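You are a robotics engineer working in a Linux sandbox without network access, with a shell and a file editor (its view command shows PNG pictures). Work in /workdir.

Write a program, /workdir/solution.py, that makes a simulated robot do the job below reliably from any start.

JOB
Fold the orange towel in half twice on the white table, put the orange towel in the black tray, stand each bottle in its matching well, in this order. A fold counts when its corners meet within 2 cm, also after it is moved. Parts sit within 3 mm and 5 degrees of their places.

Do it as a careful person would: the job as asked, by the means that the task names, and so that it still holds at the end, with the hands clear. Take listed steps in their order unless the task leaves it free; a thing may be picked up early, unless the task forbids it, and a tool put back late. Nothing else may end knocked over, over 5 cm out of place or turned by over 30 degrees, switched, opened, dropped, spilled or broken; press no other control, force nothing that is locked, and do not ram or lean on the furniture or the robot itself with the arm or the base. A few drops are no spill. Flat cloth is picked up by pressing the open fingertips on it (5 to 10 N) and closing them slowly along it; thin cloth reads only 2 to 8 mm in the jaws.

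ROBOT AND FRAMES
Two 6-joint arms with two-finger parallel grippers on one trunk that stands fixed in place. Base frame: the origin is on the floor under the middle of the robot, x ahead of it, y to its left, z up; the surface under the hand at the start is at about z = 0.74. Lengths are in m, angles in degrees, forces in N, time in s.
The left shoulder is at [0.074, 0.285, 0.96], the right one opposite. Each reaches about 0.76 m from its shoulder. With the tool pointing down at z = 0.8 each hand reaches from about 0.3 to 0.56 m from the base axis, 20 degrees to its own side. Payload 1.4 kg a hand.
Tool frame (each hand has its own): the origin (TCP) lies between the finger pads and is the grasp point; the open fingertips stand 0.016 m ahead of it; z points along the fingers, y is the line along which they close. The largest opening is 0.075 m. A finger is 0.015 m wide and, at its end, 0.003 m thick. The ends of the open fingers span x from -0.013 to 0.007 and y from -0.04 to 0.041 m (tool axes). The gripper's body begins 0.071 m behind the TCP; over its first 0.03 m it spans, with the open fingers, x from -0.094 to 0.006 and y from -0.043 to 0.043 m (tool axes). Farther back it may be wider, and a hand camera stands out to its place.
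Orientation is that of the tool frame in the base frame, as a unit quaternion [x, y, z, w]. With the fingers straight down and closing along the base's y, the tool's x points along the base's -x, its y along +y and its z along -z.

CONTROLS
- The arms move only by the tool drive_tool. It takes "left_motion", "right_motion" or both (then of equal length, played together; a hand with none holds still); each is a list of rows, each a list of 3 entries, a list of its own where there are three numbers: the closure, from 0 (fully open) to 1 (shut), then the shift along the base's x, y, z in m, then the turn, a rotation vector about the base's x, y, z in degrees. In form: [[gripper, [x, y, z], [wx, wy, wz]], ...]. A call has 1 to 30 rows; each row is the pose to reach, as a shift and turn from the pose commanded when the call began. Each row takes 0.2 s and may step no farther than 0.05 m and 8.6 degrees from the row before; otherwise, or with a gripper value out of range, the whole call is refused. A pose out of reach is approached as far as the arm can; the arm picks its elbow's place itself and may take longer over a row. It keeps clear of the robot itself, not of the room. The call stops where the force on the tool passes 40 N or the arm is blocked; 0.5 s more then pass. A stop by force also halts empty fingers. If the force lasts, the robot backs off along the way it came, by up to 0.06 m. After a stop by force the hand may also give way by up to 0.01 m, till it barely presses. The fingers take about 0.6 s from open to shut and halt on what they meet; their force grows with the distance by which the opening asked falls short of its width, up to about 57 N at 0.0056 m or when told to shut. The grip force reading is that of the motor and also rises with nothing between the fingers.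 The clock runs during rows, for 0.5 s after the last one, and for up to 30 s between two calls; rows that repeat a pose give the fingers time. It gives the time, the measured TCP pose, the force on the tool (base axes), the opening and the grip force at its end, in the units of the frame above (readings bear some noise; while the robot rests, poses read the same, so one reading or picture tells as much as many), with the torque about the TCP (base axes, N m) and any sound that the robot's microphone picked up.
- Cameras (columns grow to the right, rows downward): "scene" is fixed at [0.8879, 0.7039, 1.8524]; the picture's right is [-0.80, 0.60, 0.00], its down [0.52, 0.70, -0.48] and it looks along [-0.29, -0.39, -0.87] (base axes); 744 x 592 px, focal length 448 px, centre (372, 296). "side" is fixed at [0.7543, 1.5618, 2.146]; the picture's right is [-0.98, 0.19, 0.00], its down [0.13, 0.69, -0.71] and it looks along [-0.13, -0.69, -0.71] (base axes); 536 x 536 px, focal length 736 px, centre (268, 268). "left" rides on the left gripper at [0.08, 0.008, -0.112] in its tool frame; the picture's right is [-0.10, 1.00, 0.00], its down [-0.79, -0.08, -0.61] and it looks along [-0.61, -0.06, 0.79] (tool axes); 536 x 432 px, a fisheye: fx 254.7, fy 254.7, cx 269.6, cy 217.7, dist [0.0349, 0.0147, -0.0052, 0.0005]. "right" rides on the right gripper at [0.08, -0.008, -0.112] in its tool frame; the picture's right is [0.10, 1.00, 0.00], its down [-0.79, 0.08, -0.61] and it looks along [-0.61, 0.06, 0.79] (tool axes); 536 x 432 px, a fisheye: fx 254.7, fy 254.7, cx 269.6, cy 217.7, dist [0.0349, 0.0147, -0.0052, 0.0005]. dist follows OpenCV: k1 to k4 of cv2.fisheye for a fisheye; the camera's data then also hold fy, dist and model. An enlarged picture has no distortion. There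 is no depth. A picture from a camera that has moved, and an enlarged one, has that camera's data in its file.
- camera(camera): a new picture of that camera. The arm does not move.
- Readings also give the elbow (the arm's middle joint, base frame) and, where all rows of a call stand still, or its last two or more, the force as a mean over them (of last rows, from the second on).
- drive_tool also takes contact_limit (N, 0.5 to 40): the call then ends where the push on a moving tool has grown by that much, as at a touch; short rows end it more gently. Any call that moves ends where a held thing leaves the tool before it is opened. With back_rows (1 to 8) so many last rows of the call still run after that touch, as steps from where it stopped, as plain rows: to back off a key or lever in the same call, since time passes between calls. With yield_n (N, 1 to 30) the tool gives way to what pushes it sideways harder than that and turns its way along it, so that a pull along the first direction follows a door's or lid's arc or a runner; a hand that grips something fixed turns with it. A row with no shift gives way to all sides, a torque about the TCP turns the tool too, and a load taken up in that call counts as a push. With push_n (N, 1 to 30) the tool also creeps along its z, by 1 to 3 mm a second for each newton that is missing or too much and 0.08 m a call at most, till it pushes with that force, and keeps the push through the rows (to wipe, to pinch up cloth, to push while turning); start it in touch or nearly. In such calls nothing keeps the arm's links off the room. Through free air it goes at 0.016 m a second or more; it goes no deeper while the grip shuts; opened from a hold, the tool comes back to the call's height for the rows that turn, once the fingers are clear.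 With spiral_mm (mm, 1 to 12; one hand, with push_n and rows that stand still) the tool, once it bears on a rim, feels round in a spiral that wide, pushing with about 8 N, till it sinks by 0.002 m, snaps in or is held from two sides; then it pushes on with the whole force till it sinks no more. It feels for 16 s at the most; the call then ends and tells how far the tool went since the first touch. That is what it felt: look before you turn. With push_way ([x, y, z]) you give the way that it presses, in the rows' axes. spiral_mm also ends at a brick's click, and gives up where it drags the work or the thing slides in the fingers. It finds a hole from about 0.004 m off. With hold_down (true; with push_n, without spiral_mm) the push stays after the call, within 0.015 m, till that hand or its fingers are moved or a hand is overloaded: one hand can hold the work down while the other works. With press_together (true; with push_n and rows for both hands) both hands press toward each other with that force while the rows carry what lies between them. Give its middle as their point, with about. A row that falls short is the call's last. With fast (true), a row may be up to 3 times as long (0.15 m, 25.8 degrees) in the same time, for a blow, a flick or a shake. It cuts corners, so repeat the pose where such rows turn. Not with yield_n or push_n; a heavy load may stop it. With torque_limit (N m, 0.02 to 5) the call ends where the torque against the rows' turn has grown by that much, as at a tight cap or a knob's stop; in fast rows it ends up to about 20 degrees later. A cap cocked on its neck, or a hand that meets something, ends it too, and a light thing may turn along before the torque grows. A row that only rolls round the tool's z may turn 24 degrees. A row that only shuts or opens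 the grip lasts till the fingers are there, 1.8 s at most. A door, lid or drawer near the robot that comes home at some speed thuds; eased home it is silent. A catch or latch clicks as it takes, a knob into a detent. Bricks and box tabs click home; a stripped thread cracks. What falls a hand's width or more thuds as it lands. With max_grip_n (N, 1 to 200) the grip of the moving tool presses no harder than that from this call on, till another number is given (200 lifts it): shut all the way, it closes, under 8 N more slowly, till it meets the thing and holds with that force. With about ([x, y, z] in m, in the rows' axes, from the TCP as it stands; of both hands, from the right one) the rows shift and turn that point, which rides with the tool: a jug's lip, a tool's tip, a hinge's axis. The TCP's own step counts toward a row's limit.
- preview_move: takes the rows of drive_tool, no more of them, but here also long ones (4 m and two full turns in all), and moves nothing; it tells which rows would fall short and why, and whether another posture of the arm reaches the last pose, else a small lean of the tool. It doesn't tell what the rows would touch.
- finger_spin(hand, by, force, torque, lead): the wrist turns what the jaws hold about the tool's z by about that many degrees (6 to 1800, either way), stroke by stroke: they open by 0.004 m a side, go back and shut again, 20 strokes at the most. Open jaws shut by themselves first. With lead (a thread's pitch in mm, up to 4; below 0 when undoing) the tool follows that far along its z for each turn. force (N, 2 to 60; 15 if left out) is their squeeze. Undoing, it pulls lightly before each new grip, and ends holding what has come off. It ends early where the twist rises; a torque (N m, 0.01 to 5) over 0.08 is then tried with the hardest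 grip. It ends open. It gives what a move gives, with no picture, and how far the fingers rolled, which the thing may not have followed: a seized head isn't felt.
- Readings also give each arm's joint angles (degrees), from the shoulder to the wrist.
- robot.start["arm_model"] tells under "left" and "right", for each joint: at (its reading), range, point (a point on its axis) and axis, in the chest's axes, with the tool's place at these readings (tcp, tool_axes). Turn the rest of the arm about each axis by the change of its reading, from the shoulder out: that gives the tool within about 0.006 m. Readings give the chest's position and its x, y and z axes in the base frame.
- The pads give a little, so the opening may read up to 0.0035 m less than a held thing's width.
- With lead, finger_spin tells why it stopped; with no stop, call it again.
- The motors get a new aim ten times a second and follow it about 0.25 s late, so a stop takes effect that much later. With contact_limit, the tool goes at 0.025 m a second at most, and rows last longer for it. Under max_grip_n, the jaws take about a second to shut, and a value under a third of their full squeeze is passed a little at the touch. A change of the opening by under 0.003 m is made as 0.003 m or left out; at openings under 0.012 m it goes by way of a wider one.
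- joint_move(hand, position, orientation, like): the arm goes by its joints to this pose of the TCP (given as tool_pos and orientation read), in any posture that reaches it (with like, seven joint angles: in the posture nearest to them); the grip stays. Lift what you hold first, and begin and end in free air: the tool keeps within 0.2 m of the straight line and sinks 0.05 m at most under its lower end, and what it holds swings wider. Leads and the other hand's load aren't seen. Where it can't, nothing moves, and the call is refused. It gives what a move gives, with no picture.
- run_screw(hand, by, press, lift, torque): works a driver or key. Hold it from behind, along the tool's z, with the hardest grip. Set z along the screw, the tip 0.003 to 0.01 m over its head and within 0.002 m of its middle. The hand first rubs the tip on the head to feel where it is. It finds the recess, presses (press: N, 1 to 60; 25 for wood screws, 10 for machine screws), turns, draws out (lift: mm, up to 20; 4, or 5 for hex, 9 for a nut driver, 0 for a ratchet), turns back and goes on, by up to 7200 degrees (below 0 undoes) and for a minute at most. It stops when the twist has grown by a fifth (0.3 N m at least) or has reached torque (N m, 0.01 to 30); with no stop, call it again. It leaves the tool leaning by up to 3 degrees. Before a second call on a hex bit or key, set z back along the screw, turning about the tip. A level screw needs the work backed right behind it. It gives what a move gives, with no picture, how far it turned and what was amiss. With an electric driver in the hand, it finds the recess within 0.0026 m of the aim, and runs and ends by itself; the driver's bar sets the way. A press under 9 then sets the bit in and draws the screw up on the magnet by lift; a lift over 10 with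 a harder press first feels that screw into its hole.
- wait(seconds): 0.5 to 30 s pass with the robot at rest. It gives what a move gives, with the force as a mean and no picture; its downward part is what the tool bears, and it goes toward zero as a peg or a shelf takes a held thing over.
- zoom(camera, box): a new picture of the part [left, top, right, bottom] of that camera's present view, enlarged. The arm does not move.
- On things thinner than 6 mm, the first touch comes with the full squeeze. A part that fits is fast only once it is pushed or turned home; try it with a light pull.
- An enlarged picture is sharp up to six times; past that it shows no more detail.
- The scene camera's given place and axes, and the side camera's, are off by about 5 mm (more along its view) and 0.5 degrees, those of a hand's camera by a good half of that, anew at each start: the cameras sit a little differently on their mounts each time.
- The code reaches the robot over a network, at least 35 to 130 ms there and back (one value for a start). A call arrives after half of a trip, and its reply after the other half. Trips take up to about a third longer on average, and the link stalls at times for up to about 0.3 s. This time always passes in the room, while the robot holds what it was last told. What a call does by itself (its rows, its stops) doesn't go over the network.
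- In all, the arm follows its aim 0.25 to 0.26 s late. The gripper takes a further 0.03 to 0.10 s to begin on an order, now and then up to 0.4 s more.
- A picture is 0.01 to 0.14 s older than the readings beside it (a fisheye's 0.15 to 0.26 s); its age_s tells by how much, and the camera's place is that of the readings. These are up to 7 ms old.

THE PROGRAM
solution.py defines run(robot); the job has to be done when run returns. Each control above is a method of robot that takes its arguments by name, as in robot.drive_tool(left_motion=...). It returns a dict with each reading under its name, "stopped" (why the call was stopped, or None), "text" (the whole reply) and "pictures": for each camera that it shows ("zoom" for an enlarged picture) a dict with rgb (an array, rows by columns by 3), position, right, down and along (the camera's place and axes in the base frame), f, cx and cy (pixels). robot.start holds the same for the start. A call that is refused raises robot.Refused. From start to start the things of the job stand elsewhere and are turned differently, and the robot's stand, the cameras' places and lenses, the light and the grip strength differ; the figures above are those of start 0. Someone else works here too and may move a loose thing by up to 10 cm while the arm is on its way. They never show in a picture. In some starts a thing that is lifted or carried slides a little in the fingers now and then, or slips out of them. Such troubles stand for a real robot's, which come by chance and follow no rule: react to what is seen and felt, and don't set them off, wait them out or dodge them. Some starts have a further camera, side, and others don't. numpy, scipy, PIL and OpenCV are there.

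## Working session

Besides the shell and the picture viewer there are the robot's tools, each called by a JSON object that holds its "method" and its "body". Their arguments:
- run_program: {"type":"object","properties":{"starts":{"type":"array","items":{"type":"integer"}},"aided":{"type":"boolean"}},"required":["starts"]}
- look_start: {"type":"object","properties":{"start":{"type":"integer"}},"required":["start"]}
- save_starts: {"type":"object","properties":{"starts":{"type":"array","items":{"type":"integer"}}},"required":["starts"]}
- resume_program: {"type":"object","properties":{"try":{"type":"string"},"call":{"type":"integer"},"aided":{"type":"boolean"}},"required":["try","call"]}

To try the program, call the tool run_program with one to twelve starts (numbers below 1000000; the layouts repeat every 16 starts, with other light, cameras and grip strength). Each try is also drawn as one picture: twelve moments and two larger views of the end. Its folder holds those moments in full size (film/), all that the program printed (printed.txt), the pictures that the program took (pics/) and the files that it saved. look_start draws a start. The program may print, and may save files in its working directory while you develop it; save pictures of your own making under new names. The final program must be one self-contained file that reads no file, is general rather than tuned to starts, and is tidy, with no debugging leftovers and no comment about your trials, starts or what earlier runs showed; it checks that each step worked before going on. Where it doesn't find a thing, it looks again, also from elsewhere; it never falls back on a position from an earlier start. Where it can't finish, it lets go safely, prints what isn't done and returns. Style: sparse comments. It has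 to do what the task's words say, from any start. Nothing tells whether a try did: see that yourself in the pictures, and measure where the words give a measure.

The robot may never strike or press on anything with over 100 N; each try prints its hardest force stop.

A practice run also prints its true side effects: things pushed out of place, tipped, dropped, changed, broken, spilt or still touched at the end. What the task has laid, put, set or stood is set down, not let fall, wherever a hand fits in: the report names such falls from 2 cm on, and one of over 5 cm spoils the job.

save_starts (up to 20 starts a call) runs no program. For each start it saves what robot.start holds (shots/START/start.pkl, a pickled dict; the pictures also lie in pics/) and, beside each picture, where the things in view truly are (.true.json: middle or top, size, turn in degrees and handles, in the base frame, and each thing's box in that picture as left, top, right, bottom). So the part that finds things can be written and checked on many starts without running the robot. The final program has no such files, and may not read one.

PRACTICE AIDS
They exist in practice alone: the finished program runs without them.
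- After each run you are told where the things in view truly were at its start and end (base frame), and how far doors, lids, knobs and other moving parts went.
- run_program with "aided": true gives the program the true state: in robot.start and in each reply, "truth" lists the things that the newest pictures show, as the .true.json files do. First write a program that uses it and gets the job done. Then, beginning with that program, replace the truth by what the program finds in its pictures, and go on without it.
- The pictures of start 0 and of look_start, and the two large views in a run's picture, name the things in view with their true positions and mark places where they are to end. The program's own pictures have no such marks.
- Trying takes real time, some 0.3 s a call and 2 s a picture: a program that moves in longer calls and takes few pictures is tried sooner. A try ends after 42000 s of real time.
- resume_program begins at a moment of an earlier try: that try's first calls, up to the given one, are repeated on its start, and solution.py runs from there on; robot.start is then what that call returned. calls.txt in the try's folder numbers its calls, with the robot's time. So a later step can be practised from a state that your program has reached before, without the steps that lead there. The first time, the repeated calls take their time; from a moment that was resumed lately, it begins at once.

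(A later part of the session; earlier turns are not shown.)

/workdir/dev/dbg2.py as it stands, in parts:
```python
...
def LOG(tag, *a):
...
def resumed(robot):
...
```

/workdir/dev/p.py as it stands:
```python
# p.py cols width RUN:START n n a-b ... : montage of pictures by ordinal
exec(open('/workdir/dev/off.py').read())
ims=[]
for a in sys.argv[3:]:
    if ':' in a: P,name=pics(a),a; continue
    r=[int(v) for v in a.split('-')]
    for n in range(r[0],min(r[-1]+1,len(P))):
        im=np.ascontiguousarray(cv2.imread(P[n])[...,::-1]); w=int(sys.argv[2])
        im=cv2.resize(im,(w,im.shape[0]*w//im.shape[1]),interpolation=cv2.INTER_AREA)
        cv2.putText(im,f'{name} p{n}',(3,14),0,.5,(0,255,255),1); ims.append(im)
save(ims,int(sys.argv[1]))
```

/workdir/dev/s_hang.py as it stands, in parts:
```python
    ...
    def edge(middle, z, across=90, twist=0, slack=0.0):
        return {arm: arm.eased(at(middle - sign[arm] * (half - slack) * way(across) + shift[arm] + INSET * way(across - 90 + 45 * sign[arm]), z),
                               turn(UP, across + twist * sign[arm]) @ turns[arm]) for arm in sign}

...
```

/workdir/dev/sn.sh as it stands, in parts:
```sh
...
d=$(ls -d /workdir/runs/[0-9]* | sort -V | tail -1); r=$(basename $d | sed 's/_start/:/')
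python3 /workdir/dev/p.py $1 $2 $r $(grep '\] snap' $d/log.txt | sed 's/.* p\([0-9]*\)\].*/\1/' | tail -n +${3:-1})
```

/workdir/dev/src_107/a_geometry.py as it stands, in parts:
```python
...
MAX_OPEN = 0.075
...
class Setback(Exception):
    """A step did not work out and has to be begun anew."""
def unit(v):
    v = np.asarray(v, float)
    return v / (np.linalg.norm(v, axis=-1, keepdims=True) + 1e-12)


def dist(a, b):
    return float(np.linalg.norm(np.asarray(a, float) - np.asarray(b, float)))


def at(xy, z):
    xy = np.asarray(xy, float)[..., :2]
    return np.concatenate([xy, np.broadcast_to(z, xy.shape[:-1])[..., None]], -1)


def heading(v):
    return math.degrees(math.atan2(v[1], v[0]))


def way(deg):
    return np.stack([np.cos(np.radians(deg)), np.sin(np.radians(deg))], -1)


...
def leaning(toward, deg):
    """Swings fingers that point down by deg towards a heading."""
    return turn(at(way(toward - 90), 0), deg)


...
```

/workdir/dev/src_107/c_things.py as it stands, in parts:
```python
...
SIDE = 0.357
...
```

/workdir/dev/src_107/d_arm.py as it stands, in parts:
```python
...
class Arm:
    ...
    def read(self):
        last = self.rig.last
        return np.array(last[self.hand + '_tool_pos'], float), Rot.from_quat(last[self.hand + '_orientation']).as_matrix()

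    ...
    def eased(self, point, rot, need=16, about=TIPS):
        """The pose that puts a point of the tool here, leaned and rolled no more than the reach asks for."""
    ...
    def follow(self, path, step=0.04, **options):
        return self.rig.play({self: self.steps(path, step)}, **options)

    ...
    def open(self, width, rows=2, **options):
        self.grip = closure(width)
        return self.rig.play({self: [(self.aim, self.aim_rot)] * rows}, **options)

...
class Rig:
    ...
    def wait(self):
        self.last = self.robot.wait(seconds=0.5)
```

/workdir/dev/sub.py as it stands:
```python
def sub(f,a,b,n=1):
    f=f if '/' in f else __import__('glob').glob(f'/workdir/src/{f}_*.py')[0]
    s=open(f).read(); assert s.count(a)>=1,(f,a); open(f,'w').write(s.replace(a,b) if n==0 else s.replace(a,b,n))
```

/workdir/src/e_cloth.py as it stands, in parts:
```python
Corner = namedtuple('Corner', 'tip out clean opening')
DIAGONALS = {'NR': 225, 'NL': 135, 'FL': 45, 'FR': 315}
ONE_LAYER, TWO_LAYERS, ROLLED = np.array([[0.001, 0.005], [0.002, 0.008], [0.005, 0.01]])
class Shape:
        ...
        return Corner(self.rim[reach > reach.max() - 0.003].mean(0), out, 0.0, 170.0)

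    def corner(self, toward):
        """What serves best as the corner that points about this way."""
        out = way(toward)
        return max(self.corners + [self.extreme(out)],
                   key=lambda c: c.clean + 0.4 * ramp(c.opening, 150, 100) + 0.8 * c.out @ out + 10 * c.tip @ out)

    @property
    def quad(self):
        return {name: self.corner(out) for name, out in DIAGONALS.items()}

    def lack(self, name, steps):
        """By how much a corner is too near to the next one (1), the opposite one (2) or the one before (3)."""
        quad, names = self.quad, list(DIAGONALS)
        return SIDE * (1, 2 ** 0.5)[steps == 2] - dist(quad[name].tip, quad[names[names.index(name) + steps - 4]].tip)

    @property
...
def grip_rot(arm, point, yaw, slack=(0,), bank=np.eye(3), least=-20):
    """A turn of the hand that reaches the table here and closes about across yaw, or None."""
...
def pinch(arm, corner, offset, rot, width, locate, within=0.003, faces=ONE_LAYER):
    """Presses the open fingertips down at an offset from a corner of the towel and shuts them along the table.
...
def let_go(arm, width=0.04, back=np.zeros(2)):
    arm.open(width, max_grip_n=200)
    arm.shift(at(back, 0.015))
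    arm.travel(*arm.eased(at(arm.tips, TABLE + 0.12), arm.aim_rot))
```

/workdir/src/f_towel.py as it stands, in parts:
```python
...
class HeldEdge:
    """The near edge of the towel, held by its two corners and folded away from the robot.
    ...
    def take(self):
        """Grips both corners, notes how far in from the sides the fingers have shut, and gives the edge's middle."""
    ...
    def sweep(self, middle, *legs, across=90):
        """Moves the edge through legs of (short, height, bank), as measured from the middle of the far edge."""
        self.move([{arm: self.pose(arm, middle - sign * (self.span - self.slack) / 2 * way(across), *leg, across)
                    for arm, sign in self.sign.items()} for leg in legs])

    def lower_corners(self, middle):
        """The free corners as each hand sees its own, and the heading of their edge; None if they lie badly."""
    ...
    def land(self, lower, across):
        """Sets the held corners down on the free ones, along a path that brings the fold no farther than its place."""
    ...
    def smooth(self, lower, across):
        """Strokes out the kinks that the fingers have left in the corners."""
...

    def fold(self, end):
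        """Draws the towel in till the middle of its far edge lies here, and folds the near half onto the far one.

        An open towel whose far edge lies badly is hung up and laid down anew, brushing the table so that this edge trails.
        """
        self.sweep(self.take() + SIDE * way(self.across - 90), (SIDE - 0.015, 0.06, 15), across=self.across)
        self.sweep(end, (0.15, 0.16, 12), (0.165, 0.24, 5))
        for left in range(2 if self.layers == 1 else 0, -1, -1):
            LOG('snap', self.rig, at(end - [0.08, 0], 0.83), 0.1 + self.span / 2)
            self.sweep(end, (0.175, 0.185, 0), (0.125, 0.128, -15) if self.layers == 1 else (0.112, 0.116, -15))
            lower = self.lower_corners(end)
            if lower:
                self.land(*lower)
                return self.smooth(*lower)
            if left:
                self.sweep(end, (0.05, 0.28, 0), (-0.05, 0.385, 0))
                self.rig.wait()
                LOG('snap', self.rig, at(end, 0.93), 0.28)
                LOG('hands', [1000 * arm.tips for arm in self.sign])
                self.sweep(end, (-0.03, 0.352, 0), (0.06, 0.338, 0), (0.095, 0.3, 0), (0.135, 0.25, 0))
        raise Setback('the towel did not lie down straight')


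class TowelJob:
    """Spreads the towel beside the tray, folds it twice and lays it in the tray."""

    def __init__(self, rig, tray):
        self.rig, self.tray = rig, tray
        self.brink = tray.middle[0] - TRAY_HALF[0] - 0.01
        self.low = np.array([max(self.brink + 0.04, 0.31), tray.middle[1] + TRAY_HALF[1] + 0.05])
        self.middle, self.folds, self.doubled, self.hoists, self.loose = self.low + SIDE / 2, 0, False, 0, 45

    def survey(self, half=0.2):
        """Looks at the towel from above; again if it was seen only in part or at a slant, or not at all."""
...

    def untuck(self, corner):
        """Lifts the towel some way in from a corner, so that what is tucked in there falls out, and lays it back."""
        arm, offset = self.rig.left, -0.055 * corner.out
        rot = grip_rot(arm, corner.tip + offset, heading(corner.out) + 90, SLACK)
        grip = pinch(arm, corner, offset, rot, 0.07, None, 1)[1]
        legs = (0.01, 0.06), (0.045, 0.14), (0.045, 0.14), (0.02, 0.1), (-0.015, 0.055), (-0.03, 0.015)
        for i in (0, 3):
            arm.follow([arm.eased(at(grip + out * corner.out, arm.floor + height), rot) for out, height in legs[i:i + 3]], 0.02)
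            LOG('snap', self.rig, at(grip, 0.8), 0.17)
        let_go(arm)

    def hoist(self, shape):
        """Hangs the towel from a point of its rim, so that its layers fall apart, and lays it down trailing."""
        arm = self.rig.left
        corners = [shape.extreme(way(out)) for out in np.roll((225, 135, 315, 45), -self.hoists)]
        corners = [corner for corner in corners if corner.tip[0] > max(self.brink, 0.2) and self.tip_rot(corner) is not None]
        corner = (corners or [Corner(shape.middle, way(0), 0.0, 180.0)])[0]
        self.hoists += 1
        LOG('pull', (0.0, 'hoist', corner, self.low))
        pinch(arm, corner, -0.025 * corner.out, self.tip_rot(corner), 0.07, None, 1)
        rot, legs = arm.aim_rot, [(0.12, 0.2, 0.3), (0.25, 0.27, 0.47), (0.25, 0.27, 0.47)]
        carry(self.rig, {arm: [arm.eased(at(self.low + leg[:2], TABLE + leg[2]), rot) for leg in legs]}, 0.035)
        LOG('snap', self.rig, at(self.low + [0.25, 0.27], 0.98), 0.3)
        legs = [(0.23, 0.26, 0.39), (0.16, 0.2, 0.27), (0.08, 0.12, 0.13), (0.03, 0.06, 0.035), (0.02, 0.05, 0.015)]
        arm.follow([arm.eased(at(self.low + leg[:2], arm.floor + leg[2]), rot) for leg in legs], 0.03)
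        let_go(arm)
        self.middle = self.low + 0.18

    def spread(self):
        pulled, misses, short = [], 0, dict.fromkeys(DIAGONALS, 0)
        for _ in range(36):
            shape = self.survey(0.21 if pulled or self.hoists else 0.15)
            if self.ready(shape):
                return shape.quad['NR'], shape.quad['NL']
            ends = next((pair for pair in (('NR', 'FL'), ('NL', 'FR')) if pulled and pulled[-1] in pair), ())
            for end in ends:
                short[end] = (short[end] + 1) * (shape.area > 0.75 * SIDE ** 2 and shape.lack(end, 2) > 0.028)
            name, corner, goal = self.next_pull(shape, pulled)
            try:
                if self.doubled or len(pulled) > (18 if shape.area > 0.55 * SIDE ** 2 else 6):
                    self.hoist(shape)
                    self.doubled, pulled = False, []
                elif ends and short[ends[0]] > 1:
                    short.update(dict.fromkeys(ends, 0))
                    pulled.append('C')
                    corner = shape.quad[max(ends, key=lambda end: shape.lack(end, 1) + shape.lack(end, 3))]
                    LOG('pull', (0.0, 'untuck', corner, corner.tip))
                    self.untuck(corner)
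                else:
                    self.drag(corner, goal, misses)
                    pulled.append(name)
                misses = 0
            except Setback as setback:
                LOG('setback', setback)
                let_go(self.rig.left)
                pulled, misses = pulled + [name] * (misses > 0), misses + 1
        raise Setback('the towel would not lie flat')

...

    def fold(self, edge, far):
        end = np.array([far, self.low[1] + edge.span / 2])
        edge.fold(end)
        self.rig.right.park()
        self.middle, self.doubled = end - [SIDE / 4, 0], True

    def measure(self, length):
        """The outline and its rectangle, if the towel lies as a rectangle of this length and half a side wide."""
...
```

View /tmp/m.png

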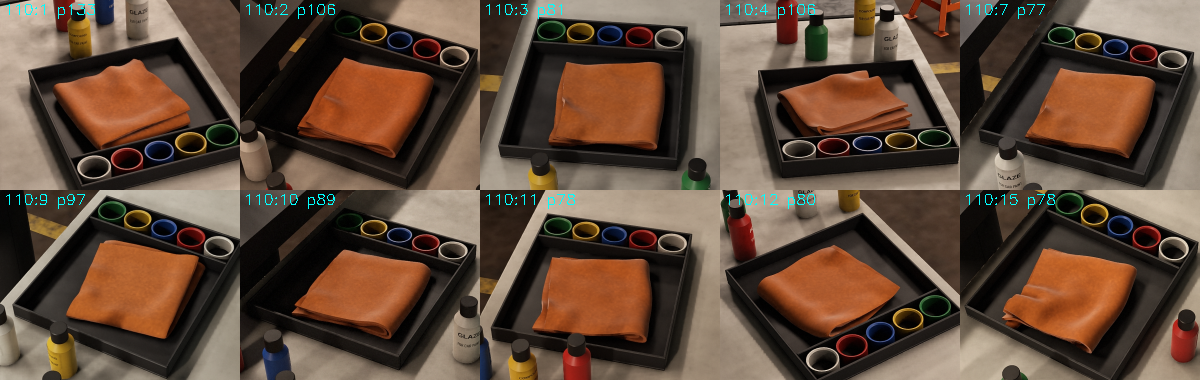

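```bash
cd /workdir; N=120 COLS=11 python3 dev/pulls.py 110 1 2 13; cp /tmp/m.png /tmp/a.png; a=""; for s in 14 15; do n=$(grep '\] held' runs/110_start$s/log.txt | head -40 | awk -v k=$(grep '\] stowed' runs/110_start$s/log.txt | sed 's/.* p\([0-9]*\)\].*/\1/') '{p=substr($2,2)+0; if(p<k)q=p}END{print q}'); a="$a 110:$s $((n+2))-$((n+4))"; done; python3 dev/p.py 6 220 $a; python3 -c "
import cv2,numpy as np
a,b=cv2.imread('/tmp/a.png'),cv2.imread('/tmp/m.png'); cv2.imwrite('/tmp/m.png',np.vstack([b,a]))"; python3 dev/pl.py 110 | awk '/==/{p=($2=="110_start1"||$2=="110_start2"||$2=="110_start13")} p' | cut -c1-5,6-8,9-34,50-100 | awk '{$1=$1};1' | head -58
```

```text
== 110_start1
p13 31 232 293 141 101 |321 311 -> L c0.0 off53 len232 ang-62
p15 62 37 282 21 32 |203 99 -> NR c0.9 off3 len274 ang-76
p18 74 85 23 83 13 | 44 97 -> FR c1.0 off8 len120 ang-40
p22 88 19 8 77 5 | 55 22 -> NL c1.0 off2 len55 ang21
p25 88 13 20 82 0 | 76 9 -> FL c0.4 off37 len61 ang-23
p28 85 36 8 105 1 | 55 49 -> FR c1.0 off8 len78 ang-37
p33 89 4 8 79 14 | 72 6 -> NR c1.0 off5 len73 ang-15
p36 88 14 9 71 17 | 54 26 -> NL c1.0 off2 len73 ang35
p39 91 9 12 80 -2 | 72 2 -> FL c0.4 off39 len79 ang35
p42 86 3 31 99 -1 | 61 38 -> FR c1.0 off8 len98 ang-35
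p47 91 -1 5 81 6 | 71 -1 -> NR c1.0 off3 len90 ang-17
p50 84 13 12 79 38 | 52 52 -> NL c1.0 off4 len102 ang18
p54 92 14 13 81 -1 | 78 2 -> FL c0.6 off37 len104 ang30
p56 87 4 11 105 2 | 56 34 -> FR c1.0 off11 len109 ang-25
p61 93 0 10 84 13 | 85 -2 -> NL c1.0 off3 len107 ang35
p65 92 14 18 73 3 | 90 -7 -> FL c0.5 off31 len110 ang-2
p68 88 -0 21 111 5 | 64 38 -> NR c1.0 off4 len121 ang12
p71 87 18 10 53 24 | 27 48 -> FR c1.0 off4 len95 ang-14
p75 99 2 -0 11 7 | 16 -1 -> NL c1.0 off3 len50 ang-13
p78 97 15 15 2 -2 | 29 -7
== 110_start2
p13 31 235 312 118 95 |340 259 -> L c0.0 off28 len349 ang10
p15 55 85 268 119 15 |148 308 -> NR c1.0 off9 len218 ang34
p19 57 79 261 78 24 |135 282 -> FR c1.0 off14 len180 ang-36
p23 91 59 112 11 7 | 15 140 -> FL c1.0 off9 len52 ang-35
p27 94 54 99 7 1 | -3 141 -> FR c1.0 off17 len92 ang-25
p30 97 36 67 11 7 | 6 86 -> NR c1.0 off10 len44 ang-12 -> untuck c0.0 off
p34 69 175 102 1 2 | 79 170 -> NL c0.0 off59 len215 ang-34
p37 61 30 249 50 38 |165 117 0 -> NR c1.0 off15 len187 ang-55
p40 58 18 250 62 33 |164 121 3 -> FL c0.6 off151 len182 ang-39
p43 81 8 134 59 4 |118 44 4 -> FR c1.0 off15 len213 ang54
p46 75 123 50 22 27 | 66 97 -> NL c0.0 off11 len224 ang19
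p49 82 160 22 2 6 | 54 91 -> FR c1.0 off19 len215 ang5
p52 89 8 11 15 38 | 51 1 -> NR c1.0 off14 len119 ang30
p55 97 15 0 -1 14 | 6 14
== 110_start13
p13 29 238 325 153 119 |354 304 -> L c0.0 off43 len362 ang-87
p15 56 25 122 265 23 |109 240 2 -> NR c1.0 off8 len276 ang-67
p19 56 18 144 244 22 |106 237 -> NL c1.0 off5 len138 ang-36
p22 88 8 12 130 26 | 28 107 -> NR c0.8 off7 len124 ang74
p25 84 30 4 117 35 | 13 131 -> FL c1.0 off11 len52 ang-32
p30 86 5 20 112 26 | -3 137 -> NR c0.9 off4 len70 ang35
p33 83 27 6 109 35 | 5 133 -> FL c0.8 off10 len59 ang-32
p37 84 4 29 110 27 | -1 140 -> NR c1.0 off4 len65 ang36
p40 84 26 6 108 33 | 5 130 -> FR c0.7 off21 len139 ang-42
p44 86 4 4 116 81 | 36 132 -> NL c1.0 off6 len173 ang-15 -> untuck c0.0 off
p46 86 4 4 116 81 | 36 132 -> NL c1.0 off2 len117 ang32
p49 88 27 21 73 60 | 42 90 -> FR c0.9 off75 len120 ang-36
p55 88 27 21 75 60 | 42 91 -> FR c0.4 off56 len121 ang-27 -> untuck c0.4 of
p59 63 9 4 128 159 | 78 234 -> NR c0.8 off10 len88 ang-63
p62 66 66 6 127 107 | 40 222 -> NL c0.9 off5 len172 ang-17
p66 92 15 16 71 58 | 24 96 -> FR c0.0 off62 len146 ang5
p68 89 4 10 129 79 | 40 142 -> L c0.0 off3 len202 ang-83 -> untuck c0.4 off8
p70 89 4 10 129 79 | 40 142 -> NL c1.0 off5 len136 ang11
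p72 89 30 21 110 75 | 45 136 -> FR c0.5 off93 len168 ang-23
p74 88 12 10 130 70 | 42 136 -> NL c1.0 off10 len169 ang43 -> untuck c0.0 off
p78 62 7 1 120 160 | 75 251 -> NR c1.0 off9 len65 ang11
```

View /tmp/m.png

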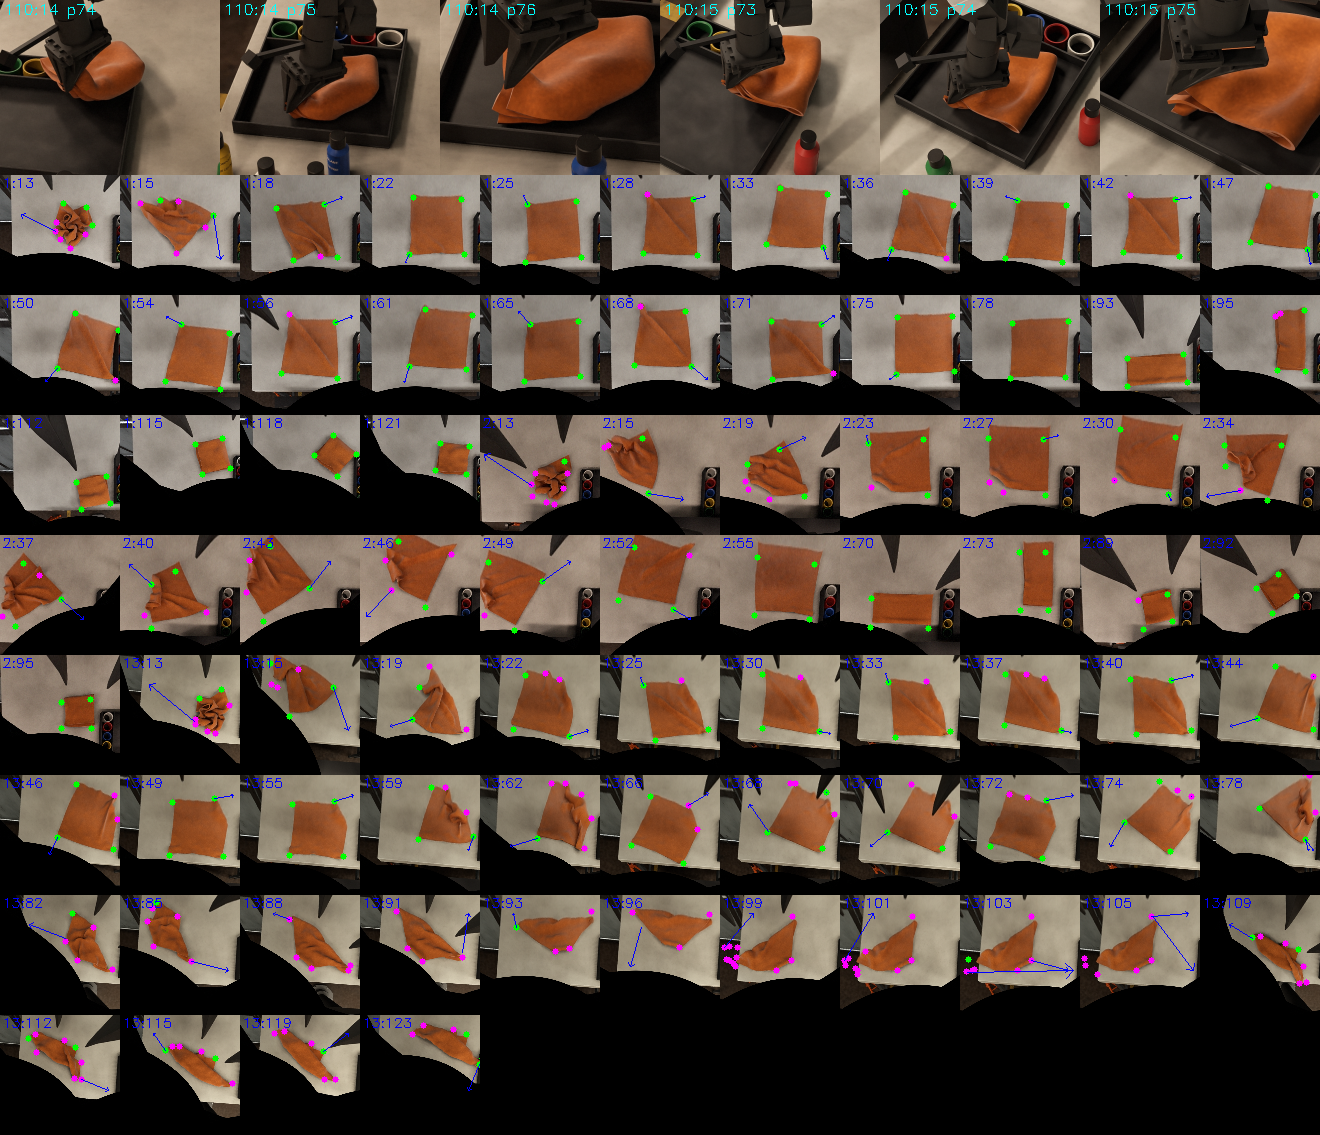

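```bash
cd /workdir; python3 dev/pl.py 110 | awk '/==/{p=($2=="110_start1"||$2=="110_start13")} p' | grep -E 'p(25|28|30|33|36|37) ' | cut -c1-52; grep '\] shape' runs/110_start1/log.txt | sed -n 5p | cut -c1-20;  grep '\] shape' runs/110_start13/log.txt | sed -n 7p | cut -c1-20
python3 - <<'EOF'
exec(open('dev/sub.py').read())
s=open('src/f_towel.py').read()
a=s.index("    def fold(self, end):"); b=s.index("class TowelJob:")
s=s[:a]+'''    def shake_out(self, end):
        """Hangs the towel up, so that what is tucked in falls out, and lays it down brushing the table so that the far edge trails."""
        self.sweep(end, (0.05, 0.28, 0), (-0.05, 0.385, 0))
        self.rig.wait()
        LOG('snap', self.rig, at(end, 0.93), 0.28)
        LOG('hands', [1000 * arm.tips for arm in self.sign])
        self.sweep(end, (-0.03, 0.352, 0), (0.06, 0.338, 0), (0.095, 0.3, 0), (0.135, 0.25, 0))

    def fold(self, end, flat=True):
        """Draws the towel in till the middle of its far edge lies here, and folds the near half onto the far one."""
        self.sweep(self.take() + SIDE * way(self.across - 90), (SIDE - 0.015, 0.06, 15), across=self.across)
        self.sweep(end, (0.15, 0.16, 12), (0.165, 0.24, 5))
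        for attempt in range(4 if self.layers == 1 else 1):
            if attempt or not flat:
                self.shake_out(end)
            LOG('snap', self.rig, at(end - [0.08, 0], 0.83), 0.1 + self.span / 2)
            self.sweep(end, (0.175, 0.185, 0), (0.125, 0.128, -15) if self.layers == 1 else (0.112, 0.116, -15))
            lower = self.lower_corners(end)
            if lower:
                self.land(*lower)
                return self.smooth(*lower)
        raise Setback('the towel did not lie down straight')


'''+s[b:]
open('src/f_towel.py','w').write(s)
sub('f','''    def fold(self, edge, far):
        end = np.array([far, self.low[1] + edge.span / 2])
        edge.fold(end)''','''    def fold(self, edge, far, flat=True):
        end = np.array([far, self.low[1] + edge.span / 2])
        edge.fold(end, flat)''')
EOF
cat > dev/s_hg.py <<'EOF'


def stage(robot):
    rig, tray = resumed(robot)
    job = TowelJob(rig, tray)
    quad = job.survey().quad
    job.fold(HeldEdge(rig, tray, quad['NR'], quad['NL'], 1), max(job.brink + 0.17, 0.42), False)
    job.measure(SIDE)
EOF
dev/mk.sh hg
```

```text
 p25  88  13  20  82   0 | 76   9 NR[322 111] h94  -
 p28  85  36   8 105   1 | 55  49 NR[333 131] h88  -
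 p33  89   4   8  79  14 | 72   6 NR[379  95] h86  -
 p36  88  14   9  71  17 | 54  26 NR[315  79] h80  -
 p25  84  30   4 117  35 | 13 131 NR[361  69] h99  -
 p30  86   5  20 112  26 | -3 137 NR[358 117] h86  -
 p33  83  27   6 109  35 |  5 133 NR[345  60] h93  -
 p37  84   4  29 110  27 | -1 140 NR[365 106] h83  -
[115 p25] shape 0.86
[162 p33] shape 0.80
2065 solution.py
```

{"method": "resume_program", "body": {"try": "110_start1", "call": 115, "aided": true}}

```text
start 1: the program ran to its end; ended at 295 s after 85 calls; force stops 0; side effects: none; picture: runs/111_start1/film.png
truly, at the start (base frame, m): orange towel middle [0.506, 0.284, 0.761], its own corners [[0.497, 0.341, 0.743], [0.38, 0.297, 0.743], [0.609, 0.182, 0.745], [0.541, 0.387, 0.744]], 31% lying open; white table top [0.6, 0.065, 0.74], turned -90.0 degrees; black tray top [0.42, -0.158, 0.744], turned -90.0 degrees; glaze bottle middle [0.331, -0.355, 0.795], turned 174.0 degrees; polish bottle middle [0.449, -0.423, 0.795], turned 26.0 degrees; sealant bottle middle [0.375, -0.418, 0.79], turned -113.0 degrees; compound bottle middle [0.449, -0.331, 0.79], turned 153.0 degrees; wax bottle middle [0.698, -0.322, 0.785], turned 121.0 degrees; black tray middle [0.42, -0.125, 0.755], turned -90.0 degrees
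truly, at the end (base frame, m): orange towel middle [0.327, 0.269, 0.747], its own corners [[0.389, 0.453, 0.743], [0.422, 0.437, 0.748], [0.418, 0.088, 0.752], [0.422, 0.101, 0.744]], 53% lying open; white table top [0.6, 0.065, 0.74], turned -90.0 degrees; black tray top [0.42, -0.158, 0.744], turned -90.0 degrees; glaze bottle middle [0.331, -0.355, 0.795], turned 174.0 degrees; polish bottle middle [0.449, -0.423, 0.795], turned 26.0 degrees; sealant bottle middle [0.375, -0.418, 0.79], turned -113.0 degrees; compound bottle middle [0.449, -0.331, 0.79], turned 153.0 degrees; wax bottle middle [0.698, -0.322, 0.785], turned 121.0 degrees; black tray middle [0.42, -0.125, 0.755], turned -90.0 degrees
```

{"method": "resume_program", "body": {"try": "110_start13", "call": 162, "aided": true}}

```text
start 13: the program ran to its end; ended at 347 s after 67 calls; force stops 0; side effects: pk towel is still touched; picture: runs/112_start13/film.png
truly, at the start (base frame, m): orange towel middle [0.463, 0.168, 0.761], its own corners [[0.446, 0.237, 0.743], [0.363, 0.152, 0.743], [0.596, 0.103, 0.743], [0.467, 0.261, 0.757]], 29% lying open; white table top [0.65, 0.015, 0.74], turned -90.0 degrees; black tray top [0.47, -0.208, 0.744], turned -90.0 degrees; glaze bottle middle [0.339, -0.383, 0.795], turned 102.0 degrees; polish bottle middle [0.507, -0.378, 0.795], turned -86.0 degrees; sealant bottle middle [0.317, -0.462, 0.79], turned 25.0 degrees; compound bottle middle [0.4, -0.479, 0.79], turned -57.0 degrees; wax bottle middle [0.639, -0.391, 0.785], turned -43.0 degrees; black tray middle [0.47, -0.175, 0.755], turned -90.0 degrees
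truly, at the end (base frame, m): orange towel middle [0.346, 0.201, 0.775], its own corners [[0.452, 0.348, 0.743], [0.364, 0.376, 0.837], [0.355, 0.038, 0.864], [0.413, 0.078, 0.747]], 39% lying open; white table top [0.65, 0.015, 0.74], turned -90.0 degrees; black tray top [0.47, -0.208, 0.744], turned -90.0 degrees; glaze bottle middle [0.339, -0.383, 0.795], turned 102.0 degrees; polish bottle middle [0.507, -0.378, 0.795], turned -86.0 degrees; sealant bottle middle [0.317, -0.462, 0.79], turned 25.0 degrees; compound bottle middle [0.4, -0.479, 0.79], turned -57.0 degrees; wax bottle middle [0.639, -0.391, 0.785], turned -43.0 degrees; black tray middle [0.47, -0.175, 0.755], turned -90.0 degrees
```

```bash
cd /workdir; a=""; for r in 111:1 112:13; do f=runs/${r/:/_start}/log.txt; grep 'snap\|edge\|crash\|Setback\|insets' $f | cut -c1-110; a="$a $r $(grep '\] snap' $f | head -12 | sed 's/.* p\([0-9]*\)\].*/\1/' | uniq | head -6)"; done; python3 dev/p.py 6 230 $a
```

```text
[41 p8] insets (0.0249 0.0206) 0.3412 94.6603 (11.1207 -1.3380)
[42 p9] snap (316 444 765) (30 -330 3) (600 413 743) (50 -274 0)
[47 p10] snap (453 107 775) (5 -11 302) (428 422 804) (39 13 285)
[49 p11] snap (413 100 744) (-113 -10 218) (335 415 743) (-29 18 211)
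[57 p14] snap (469 100 775) (-10 -6 303) (451 446 804) (14 -13 285)
[59 p15] snap (424 101 744) (-126 -10 219) (370 453 745) (-65 -21 209)
[64 p17] edge 0.3581 98.9962
[72 p20] snap (421 101 744) (-53 -12 14) (383 453 744) (-67 -16 12)
[75 p21] snap (418 100 744) (-4 -13 9) (389 453 743) (31 -15 7)
[84 p24] snap (422 101 744) (-4 -13 8) (389 453 743) (33 -16 5)
[31 p6] insets (0.0234 0.0214) 0.3331 95.3356 (3.5799 -1.1967)
[32 p7] snap (629 175 743) (-258 -114 50) (639 429 743) (-298 -53 24)
[37 p8] snap (535 49 814) (-40 -11 280) (523 366 788) (-1 6 304)
[39 p9] snap (385 12 745) (-41 26 239) (438 358 743) (-78 15 215)
[45 p11] snap (531 21 817) (-35 15 279) (521 367 787) (2 5 306)
[47 p12] snap (395 11 745) (-51 27 240) (442 355 743) (-81 19 216)
[53 p14] snap (513 30 814) (-18 6 282) (514 366 788) (7 6 305)
[55 p15] snap (382 7 745) (-37 29 237) (440 353 743) (-77 20 216)
[61 p17] snap (503 25 808) (-8 11 282) (509 367 783) (10 5 307)
[63 p18] snap (415 52 747) (-70 -16 235) (454 347 743) (-92 27 216)
[66 p19] crash Traceback (most recent call last):
    edge.fold(end, flat)
    raise Setback('the towel did not lie down straight')
<run_path>.Setback: the towel did not lie down straight
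```

View /tmp/m.png

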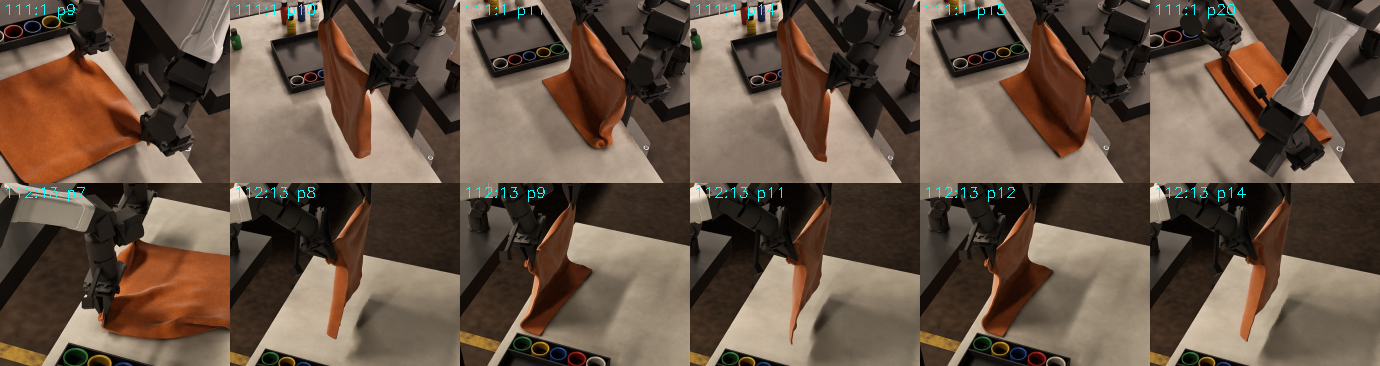

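```bash
cd /workdir; python3 - <<'EOF'
exec(open('dev/sub.py').read())
s=open('src/f_towel.py').read()
a=s.index("    def untuck(self, corner):"); b=s.index("    def hoist(self, shape):")
s=s[:a]+'''    def untuck(self, shape, name):
        """Lifts the edge where a corner is turned under, and sets it down moving inward, so that the corner trails out."""
        arm, missing = self.rig.left, shape.neighbour(name, 1) + shape.neighbour(name, 3) - shape.neighbour(name, 2)
        near = shape.rim[np.linalg.norm(shape.rim - missing, axis=1).argmin()]
        out, depth = unit(missing - near), float(np.clip(dist(missing, near), 0.04, 0.09))
        side = way(heading(out) + 90)
        edge = Corner(near + side * np.clip(0.2 * (shape.middle - near) @ side, -0.02, 0.02), out, 0.0, 180.0)
        LOG('pull', (0.0, 'untuck', edge, missing))
        rots = (grip_rot(arm, edge.tip, heading(side), (0, 180, -15, 15, 165, 195), leaning(heading(-out), bank)) for bank in (22, 12, 4))
        rot = next((rot for rot in rots if rot is not None), None)
        grip = pinch(arm, edge, -0.018 * out, rot, MAX_OPEN, edge_near, 0.005, ROLLED)[1]
        legs = (0.015, 0.045), (0.045, depth + 0.035), (0.05, depth - 0.012), (0.035 - 0.6 * depth, depth / 2 - 0.004), (0.015 - depth, 0.012)
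        for group in (legs[:2], legs[2:]):
            arm.follow([arm.eased(at(grip + far * out, arm.floor + height), rot) for far, height in group], 0.015)
            LOG('snap', self.rig, at(grip, 0.78), 0.1)
        let_go(arm)
        LOG('snap', self.rig, at(grip, 0.78), 0.1)

'''+s[b:]
open('src/f_towel.py','w').write(s)
sub('e','''    def lack(self, name, steps):
        """By how much a corner is too near to the next one (1), the opposite one (2) or the one before (3)."""
        quad, names = self.quad, list(DIAGONALS)
        return SIDE * (1, 2 ** 0.5)[steps == 2] - dist(quad[name].tip, quad[names[names.index(name) + steps - 4]].tip)
''','''    def neighbour(self, name, steps):
        """The tip of the corner that comes so many steps after this one."""
        names = list(DIAGONALS)
        return self.quad[names[names.index(name) + steps - 4]].tip

    def lack(self, name, steps):
        return SIDE * (1, 2 ** 0.5)[steps == 2] - dist(self.quad[name].tip, self.neighbour(name, steps))
''')
sub('e','''    @property
    def quad(self):''','''    @functools.cached_property
    def quad(self):''')
sub('f','''                    corner = shape.quad[max(ends, key=lambda end: shape.lack(end, 1) + shape.lack(end, 3))]
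                    LOG('pull', (0.0, 'untuck', corner, corner.tip))
                    self.untuck(corner)
''','''                    self.untuck(shape, max(ends, key=lambda end: shape.lack(end, 1) + shape.lack(end, 3)))
''')
EOF
cat > dev/s_ut.py <<'EOF'


def stage(robot):
    rig, tray = resumed(robot)
    job = TowelJob(rig, tray)
    shape = job.survey()
    job.untuck(shape, max(DIAGONALS, key=lambda end: sum(shape.lack(end, k) for k in (1, 2, 3))))
    job.survey()
EOF
cat > dev/utv.sh <<'EOF'
cd /workdir; a=""; for d in $(ls -d runs/[0-9]* | sort -V | tail -$1); do f=$d/log.txt; grep 'shape\|pull\|crash\|Setback\|held' $f | cut -c1-130; a="$a $(basename $d | sed 's/_start/:/') $(grep '\] snap\|\] shape' $f | sed 's/.* p\([0-9]*\)\].*/\1/' | uniq | head -5)"; done; python3 dev/p.py 5 260 $a
EOF
dev/mk.sh ut
```

```text
2073 solution.py
```

{"method": "resume_program", "body": {"try": "110_start1", "call": 115, "aided": true}}

```text
start 1: the program ran to its end; ended at 212 s after 25 calls; force stops 0; side effects: none; picture: runs/113_start1/film.png
truly, at the start (base frame, m): orange towel middle [0.506, 0.284, 0.761], its own corners [[0.497, 0.341, 0.743], [0.38, 0.297, 0.743], [0.609, 0.182, 0.745], [0.541, 0.387, 0.744]], 31% lying open; white table top [0.6, 0.065, 0.74], turned -90.0 degrees; black tray top [0.42, -0.158, 0.744], turned -90.0 degrees; glaze bottle middle [0.331, -0.355, 0.795], turned 174.0 degrees; polish bottle middle [0.449, -0.423, 0.795], turned 26.0 degrees; sealant bottle middle [0.375, -0.418, 0.79], turned -113.0 degrees; compound bottle middle [0.449, -0.331, 0.79], turned 153.0 degrees; wax bottle middle [0.698, -0.322, 0.785], turned 121.0 degrees; black tray middle [0.42, -0.125, 0.755], turned -90.0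 degrees
truly, at the end (base frame, m): orange towel middle [0.499, 0.323, 0.746], its own corners [[0.637, 0.403, 0.743], [0.307, 0.463, 0.743], [0.362, 0.121, 0.75], [0.71, 0.208, 0.743]], 83% lying open; white table top [0.6, 0.065, 0.74], turned -90.0 degrees; black tray top [0.42, -0.158, 0.744], turned -90.0 degrees; glaze bottle middle [0.331, -0.355, 0.795], turned 174.0 degrees; polish bottle middle [0.449, -0.423, 0.795], turned 26.0 degrees; sealant bottle middle [0.375, -0.418, 0.79], turned -113.0 degrees; compound bottle middle [0.449, -0.331, 0.79], turned 153.0 degrees; wax bottle middle [0.698, -0.322, 0.785], turned 121.0 degrees; black tray middle [0.42, -0.125, 0.755], turned -90.0 degrees
```

{"method": "resume_program", "body": {"try": "110_start13", "call": 162, "aided": true}}

```text
start 13: the program ran to its end; ended at 287 s after 25 calls; force stops 0; side effects: none; picture: runs/114_start13/film.png
truly, at the start (base frame, m): orange towel middle [0.463, 0.168, 0.761], its own corners [[0.446, 0.237, 0.743], [0.363, 0.152, 0.743], [0.596, 0.103, 0.743], [0.467, 0.261, 0.757]], 29% lying open; white table top [0.65, 0.015, 0.74], turned -90.0 degrees; black tray top [0.47, -0.208, 0.744], turned -90.0 degrees; glaze bottle middle [0.339, -0.383, 0.795], turned 102.0 degrees; polish bottle middle [0.507, -0.378, 0.795], turned -86.0 degrees; sealant bottle middle [0.317, -0.462, 0.79], turned 25.0 degrees; compound bottle middle [0.4, -0.479, 0.79], turned -57.0 degrees; wax bottle middle [0.639, -0.391, 0.785], turned -43.0 degrees; black tray middle [0.47, -0.175, 0.755], turned -90.0 degrees
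truly, at the end (base frame, m): orange towel middle [0.54, 0.226, 0.75], its own corners [[0.74, 0.326, 0.743], [0.389, 0.378, 0.743], [0.419, 0.029, 0.751], [0.624, 0.245, 0.775]], 67% lying open; white table top [0.65, 0.015, 0.74], turned -90.0 degrees; black tray top [0.47, -0.208, 0.744], turned -90.0 degrees; glaze bottle middle [0.339, -0.383, 0.795], turned 102.0 degrees; polish bottle middle [0.507, -0.378, 0.795], turned -86.0 degrees; sealant bottle middle [0.317, -0.462, 0.79], turned 25.0 degrees; compound bottle middle [0.4, -0.479, 0.79], turned -57.0 degrees; wax bottle middle [0.639, -0.391, 0.785], turned -43.0 degrees; black tray middle [0.47, -0.175, 0.755], turned -90.0 degrees
```

```bash
cd /workdir; bash dev/utv.sh 2
```

```text
[3 p1] shape 0.8665 0.0000 (((631 408) (297 454) (322 111) (678 137)) 0.8800)
[3 p1] pull 0.0000 untuck [0.6205 0.4442] 0.0000 [0.6404 0.482 ]
[13 p3] held left 0.0038
[24 p7] shape 0.8071 0.0000 (((637 403) (307 463) (362 121) (710 208)) 0.8300)
[3 p1] shape 0.8052 0.0000 (((675 435) (327 390) (345 60) (640 189)) 0.8300)
[3 p1] pull 0.0000 untuck [0.6403 0.169 ] 0.0000 [0.7    0.0923]
[13 p3] held left 0.0065
[24 p7] shape 0.6538 0.0000 (((740 326) (389 378) (419 29) (624 245)) 0.6700)
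```

View /tmp/m.png

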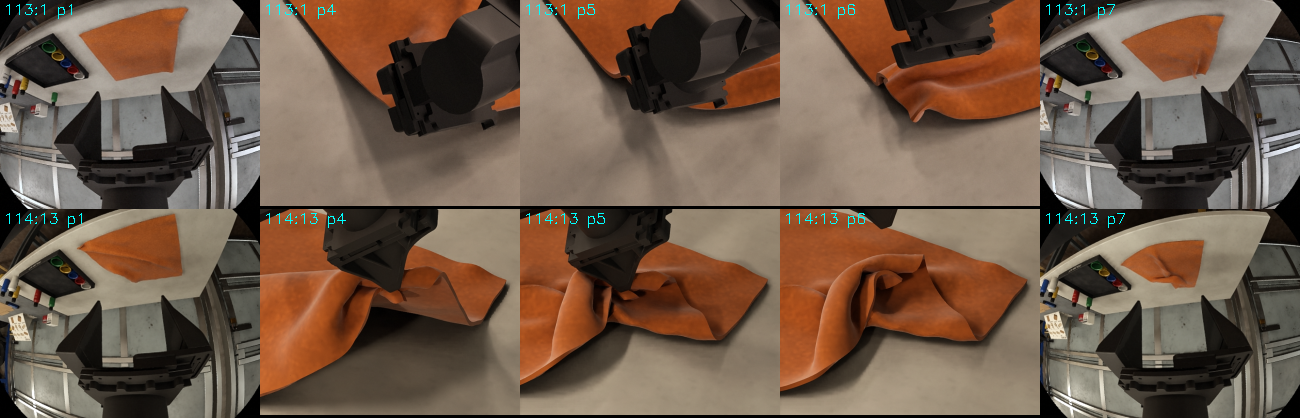

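```bash
cd /workdir; ls; ls src dev; wc -l src/*.py; cat dev/mk.sh
```

```text
dev
pics
runs
shots
solution.py
src
start0
dev:
b.sh
base.py
batch.sh
crop.py
dbg.py
dbg2.py
e1.py
e10.py
e11.py
e12.py
e13.py
e14.py
e15.py
e16.py
e2.py
e3.py
e4.py
e5.py
e6.py
e7.py
e8.py
e9.py
fl.py
last.sh
lg.sh
mk.sh
mont.py
off.py
old_f_towel_045.py
p.py
pl.py
pulls.py
r.sh
s2.py
s_b2.py
s_bite.py
s_bot.py
s_d2.py
s_d3.py
s_d4.py
s_dr.py
s_f1.py
s_f2.py
s_f3.py
s_f4.py
s_fa.py
s_fl.py
s_fl0.py
s_g2.py
s_h1.py
s_hang.py
s_hg.py
s_ir.py
s_jam.py
s_kin.py
s_l1.py
s_level.py
s_rep.py
s_rot.py
s_rub.py
s_sc.py
s_sk.py
s_sp.py
s_sq.py
s_st.py
s_tb.py
s_tw.py
s_un.py
s_ut.py
s_var.py
s_vw.py
see.py
sn.sh
snaps.sh
spv.sh
src_064
src_076
src_078
src_083
src_092
src_107
starts
sub.py
sum.py
t6.sh
t_cam.py
t_kin.py
t_kin2.py
t_kin3.py
t_kin4.py
t_lack.py
t_plan.py
t_reach.py
t_ring.py
t_ring2.py
t_shape.py
t_top.py
tail.sh
tip.py
top.py
truths.py
utv.sh
var.py
x_new.py

src:
a_geometry.py
b_view.py
c_things.py
d_arm.py
e_cloth.py
f_towel.py
g_bottles.py
h_run.py
    95 src/a_geometry.py
   128 src/b_view.py
   223 src/c_things.py
   311 src/d_arm.py
   216 src/e_cloth.py
   455 src/f_towel.py
   400 src/g_bottles.py
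    56 src/h_run.py
  1884 total
#!/bin/bash
# mk.sh [stage] : dev build (with dev/s_STAGE.py as entry) ; mk.sh final : the program without logging
cd /workdir
if [ "$1" = final ]; then
  cat src/[a-h]_*.py | grep -v '^ *LOG(' > solution.py
else
  cat src/[a-h]_*.py dev/dbg2.py > solution.py
  [ -n "$1" ] && cat dev/s_$1.py >> solution.py
fi
python3 -m py_compile solution.py && rm -rf __pycache__ && wc -l solution.py
```

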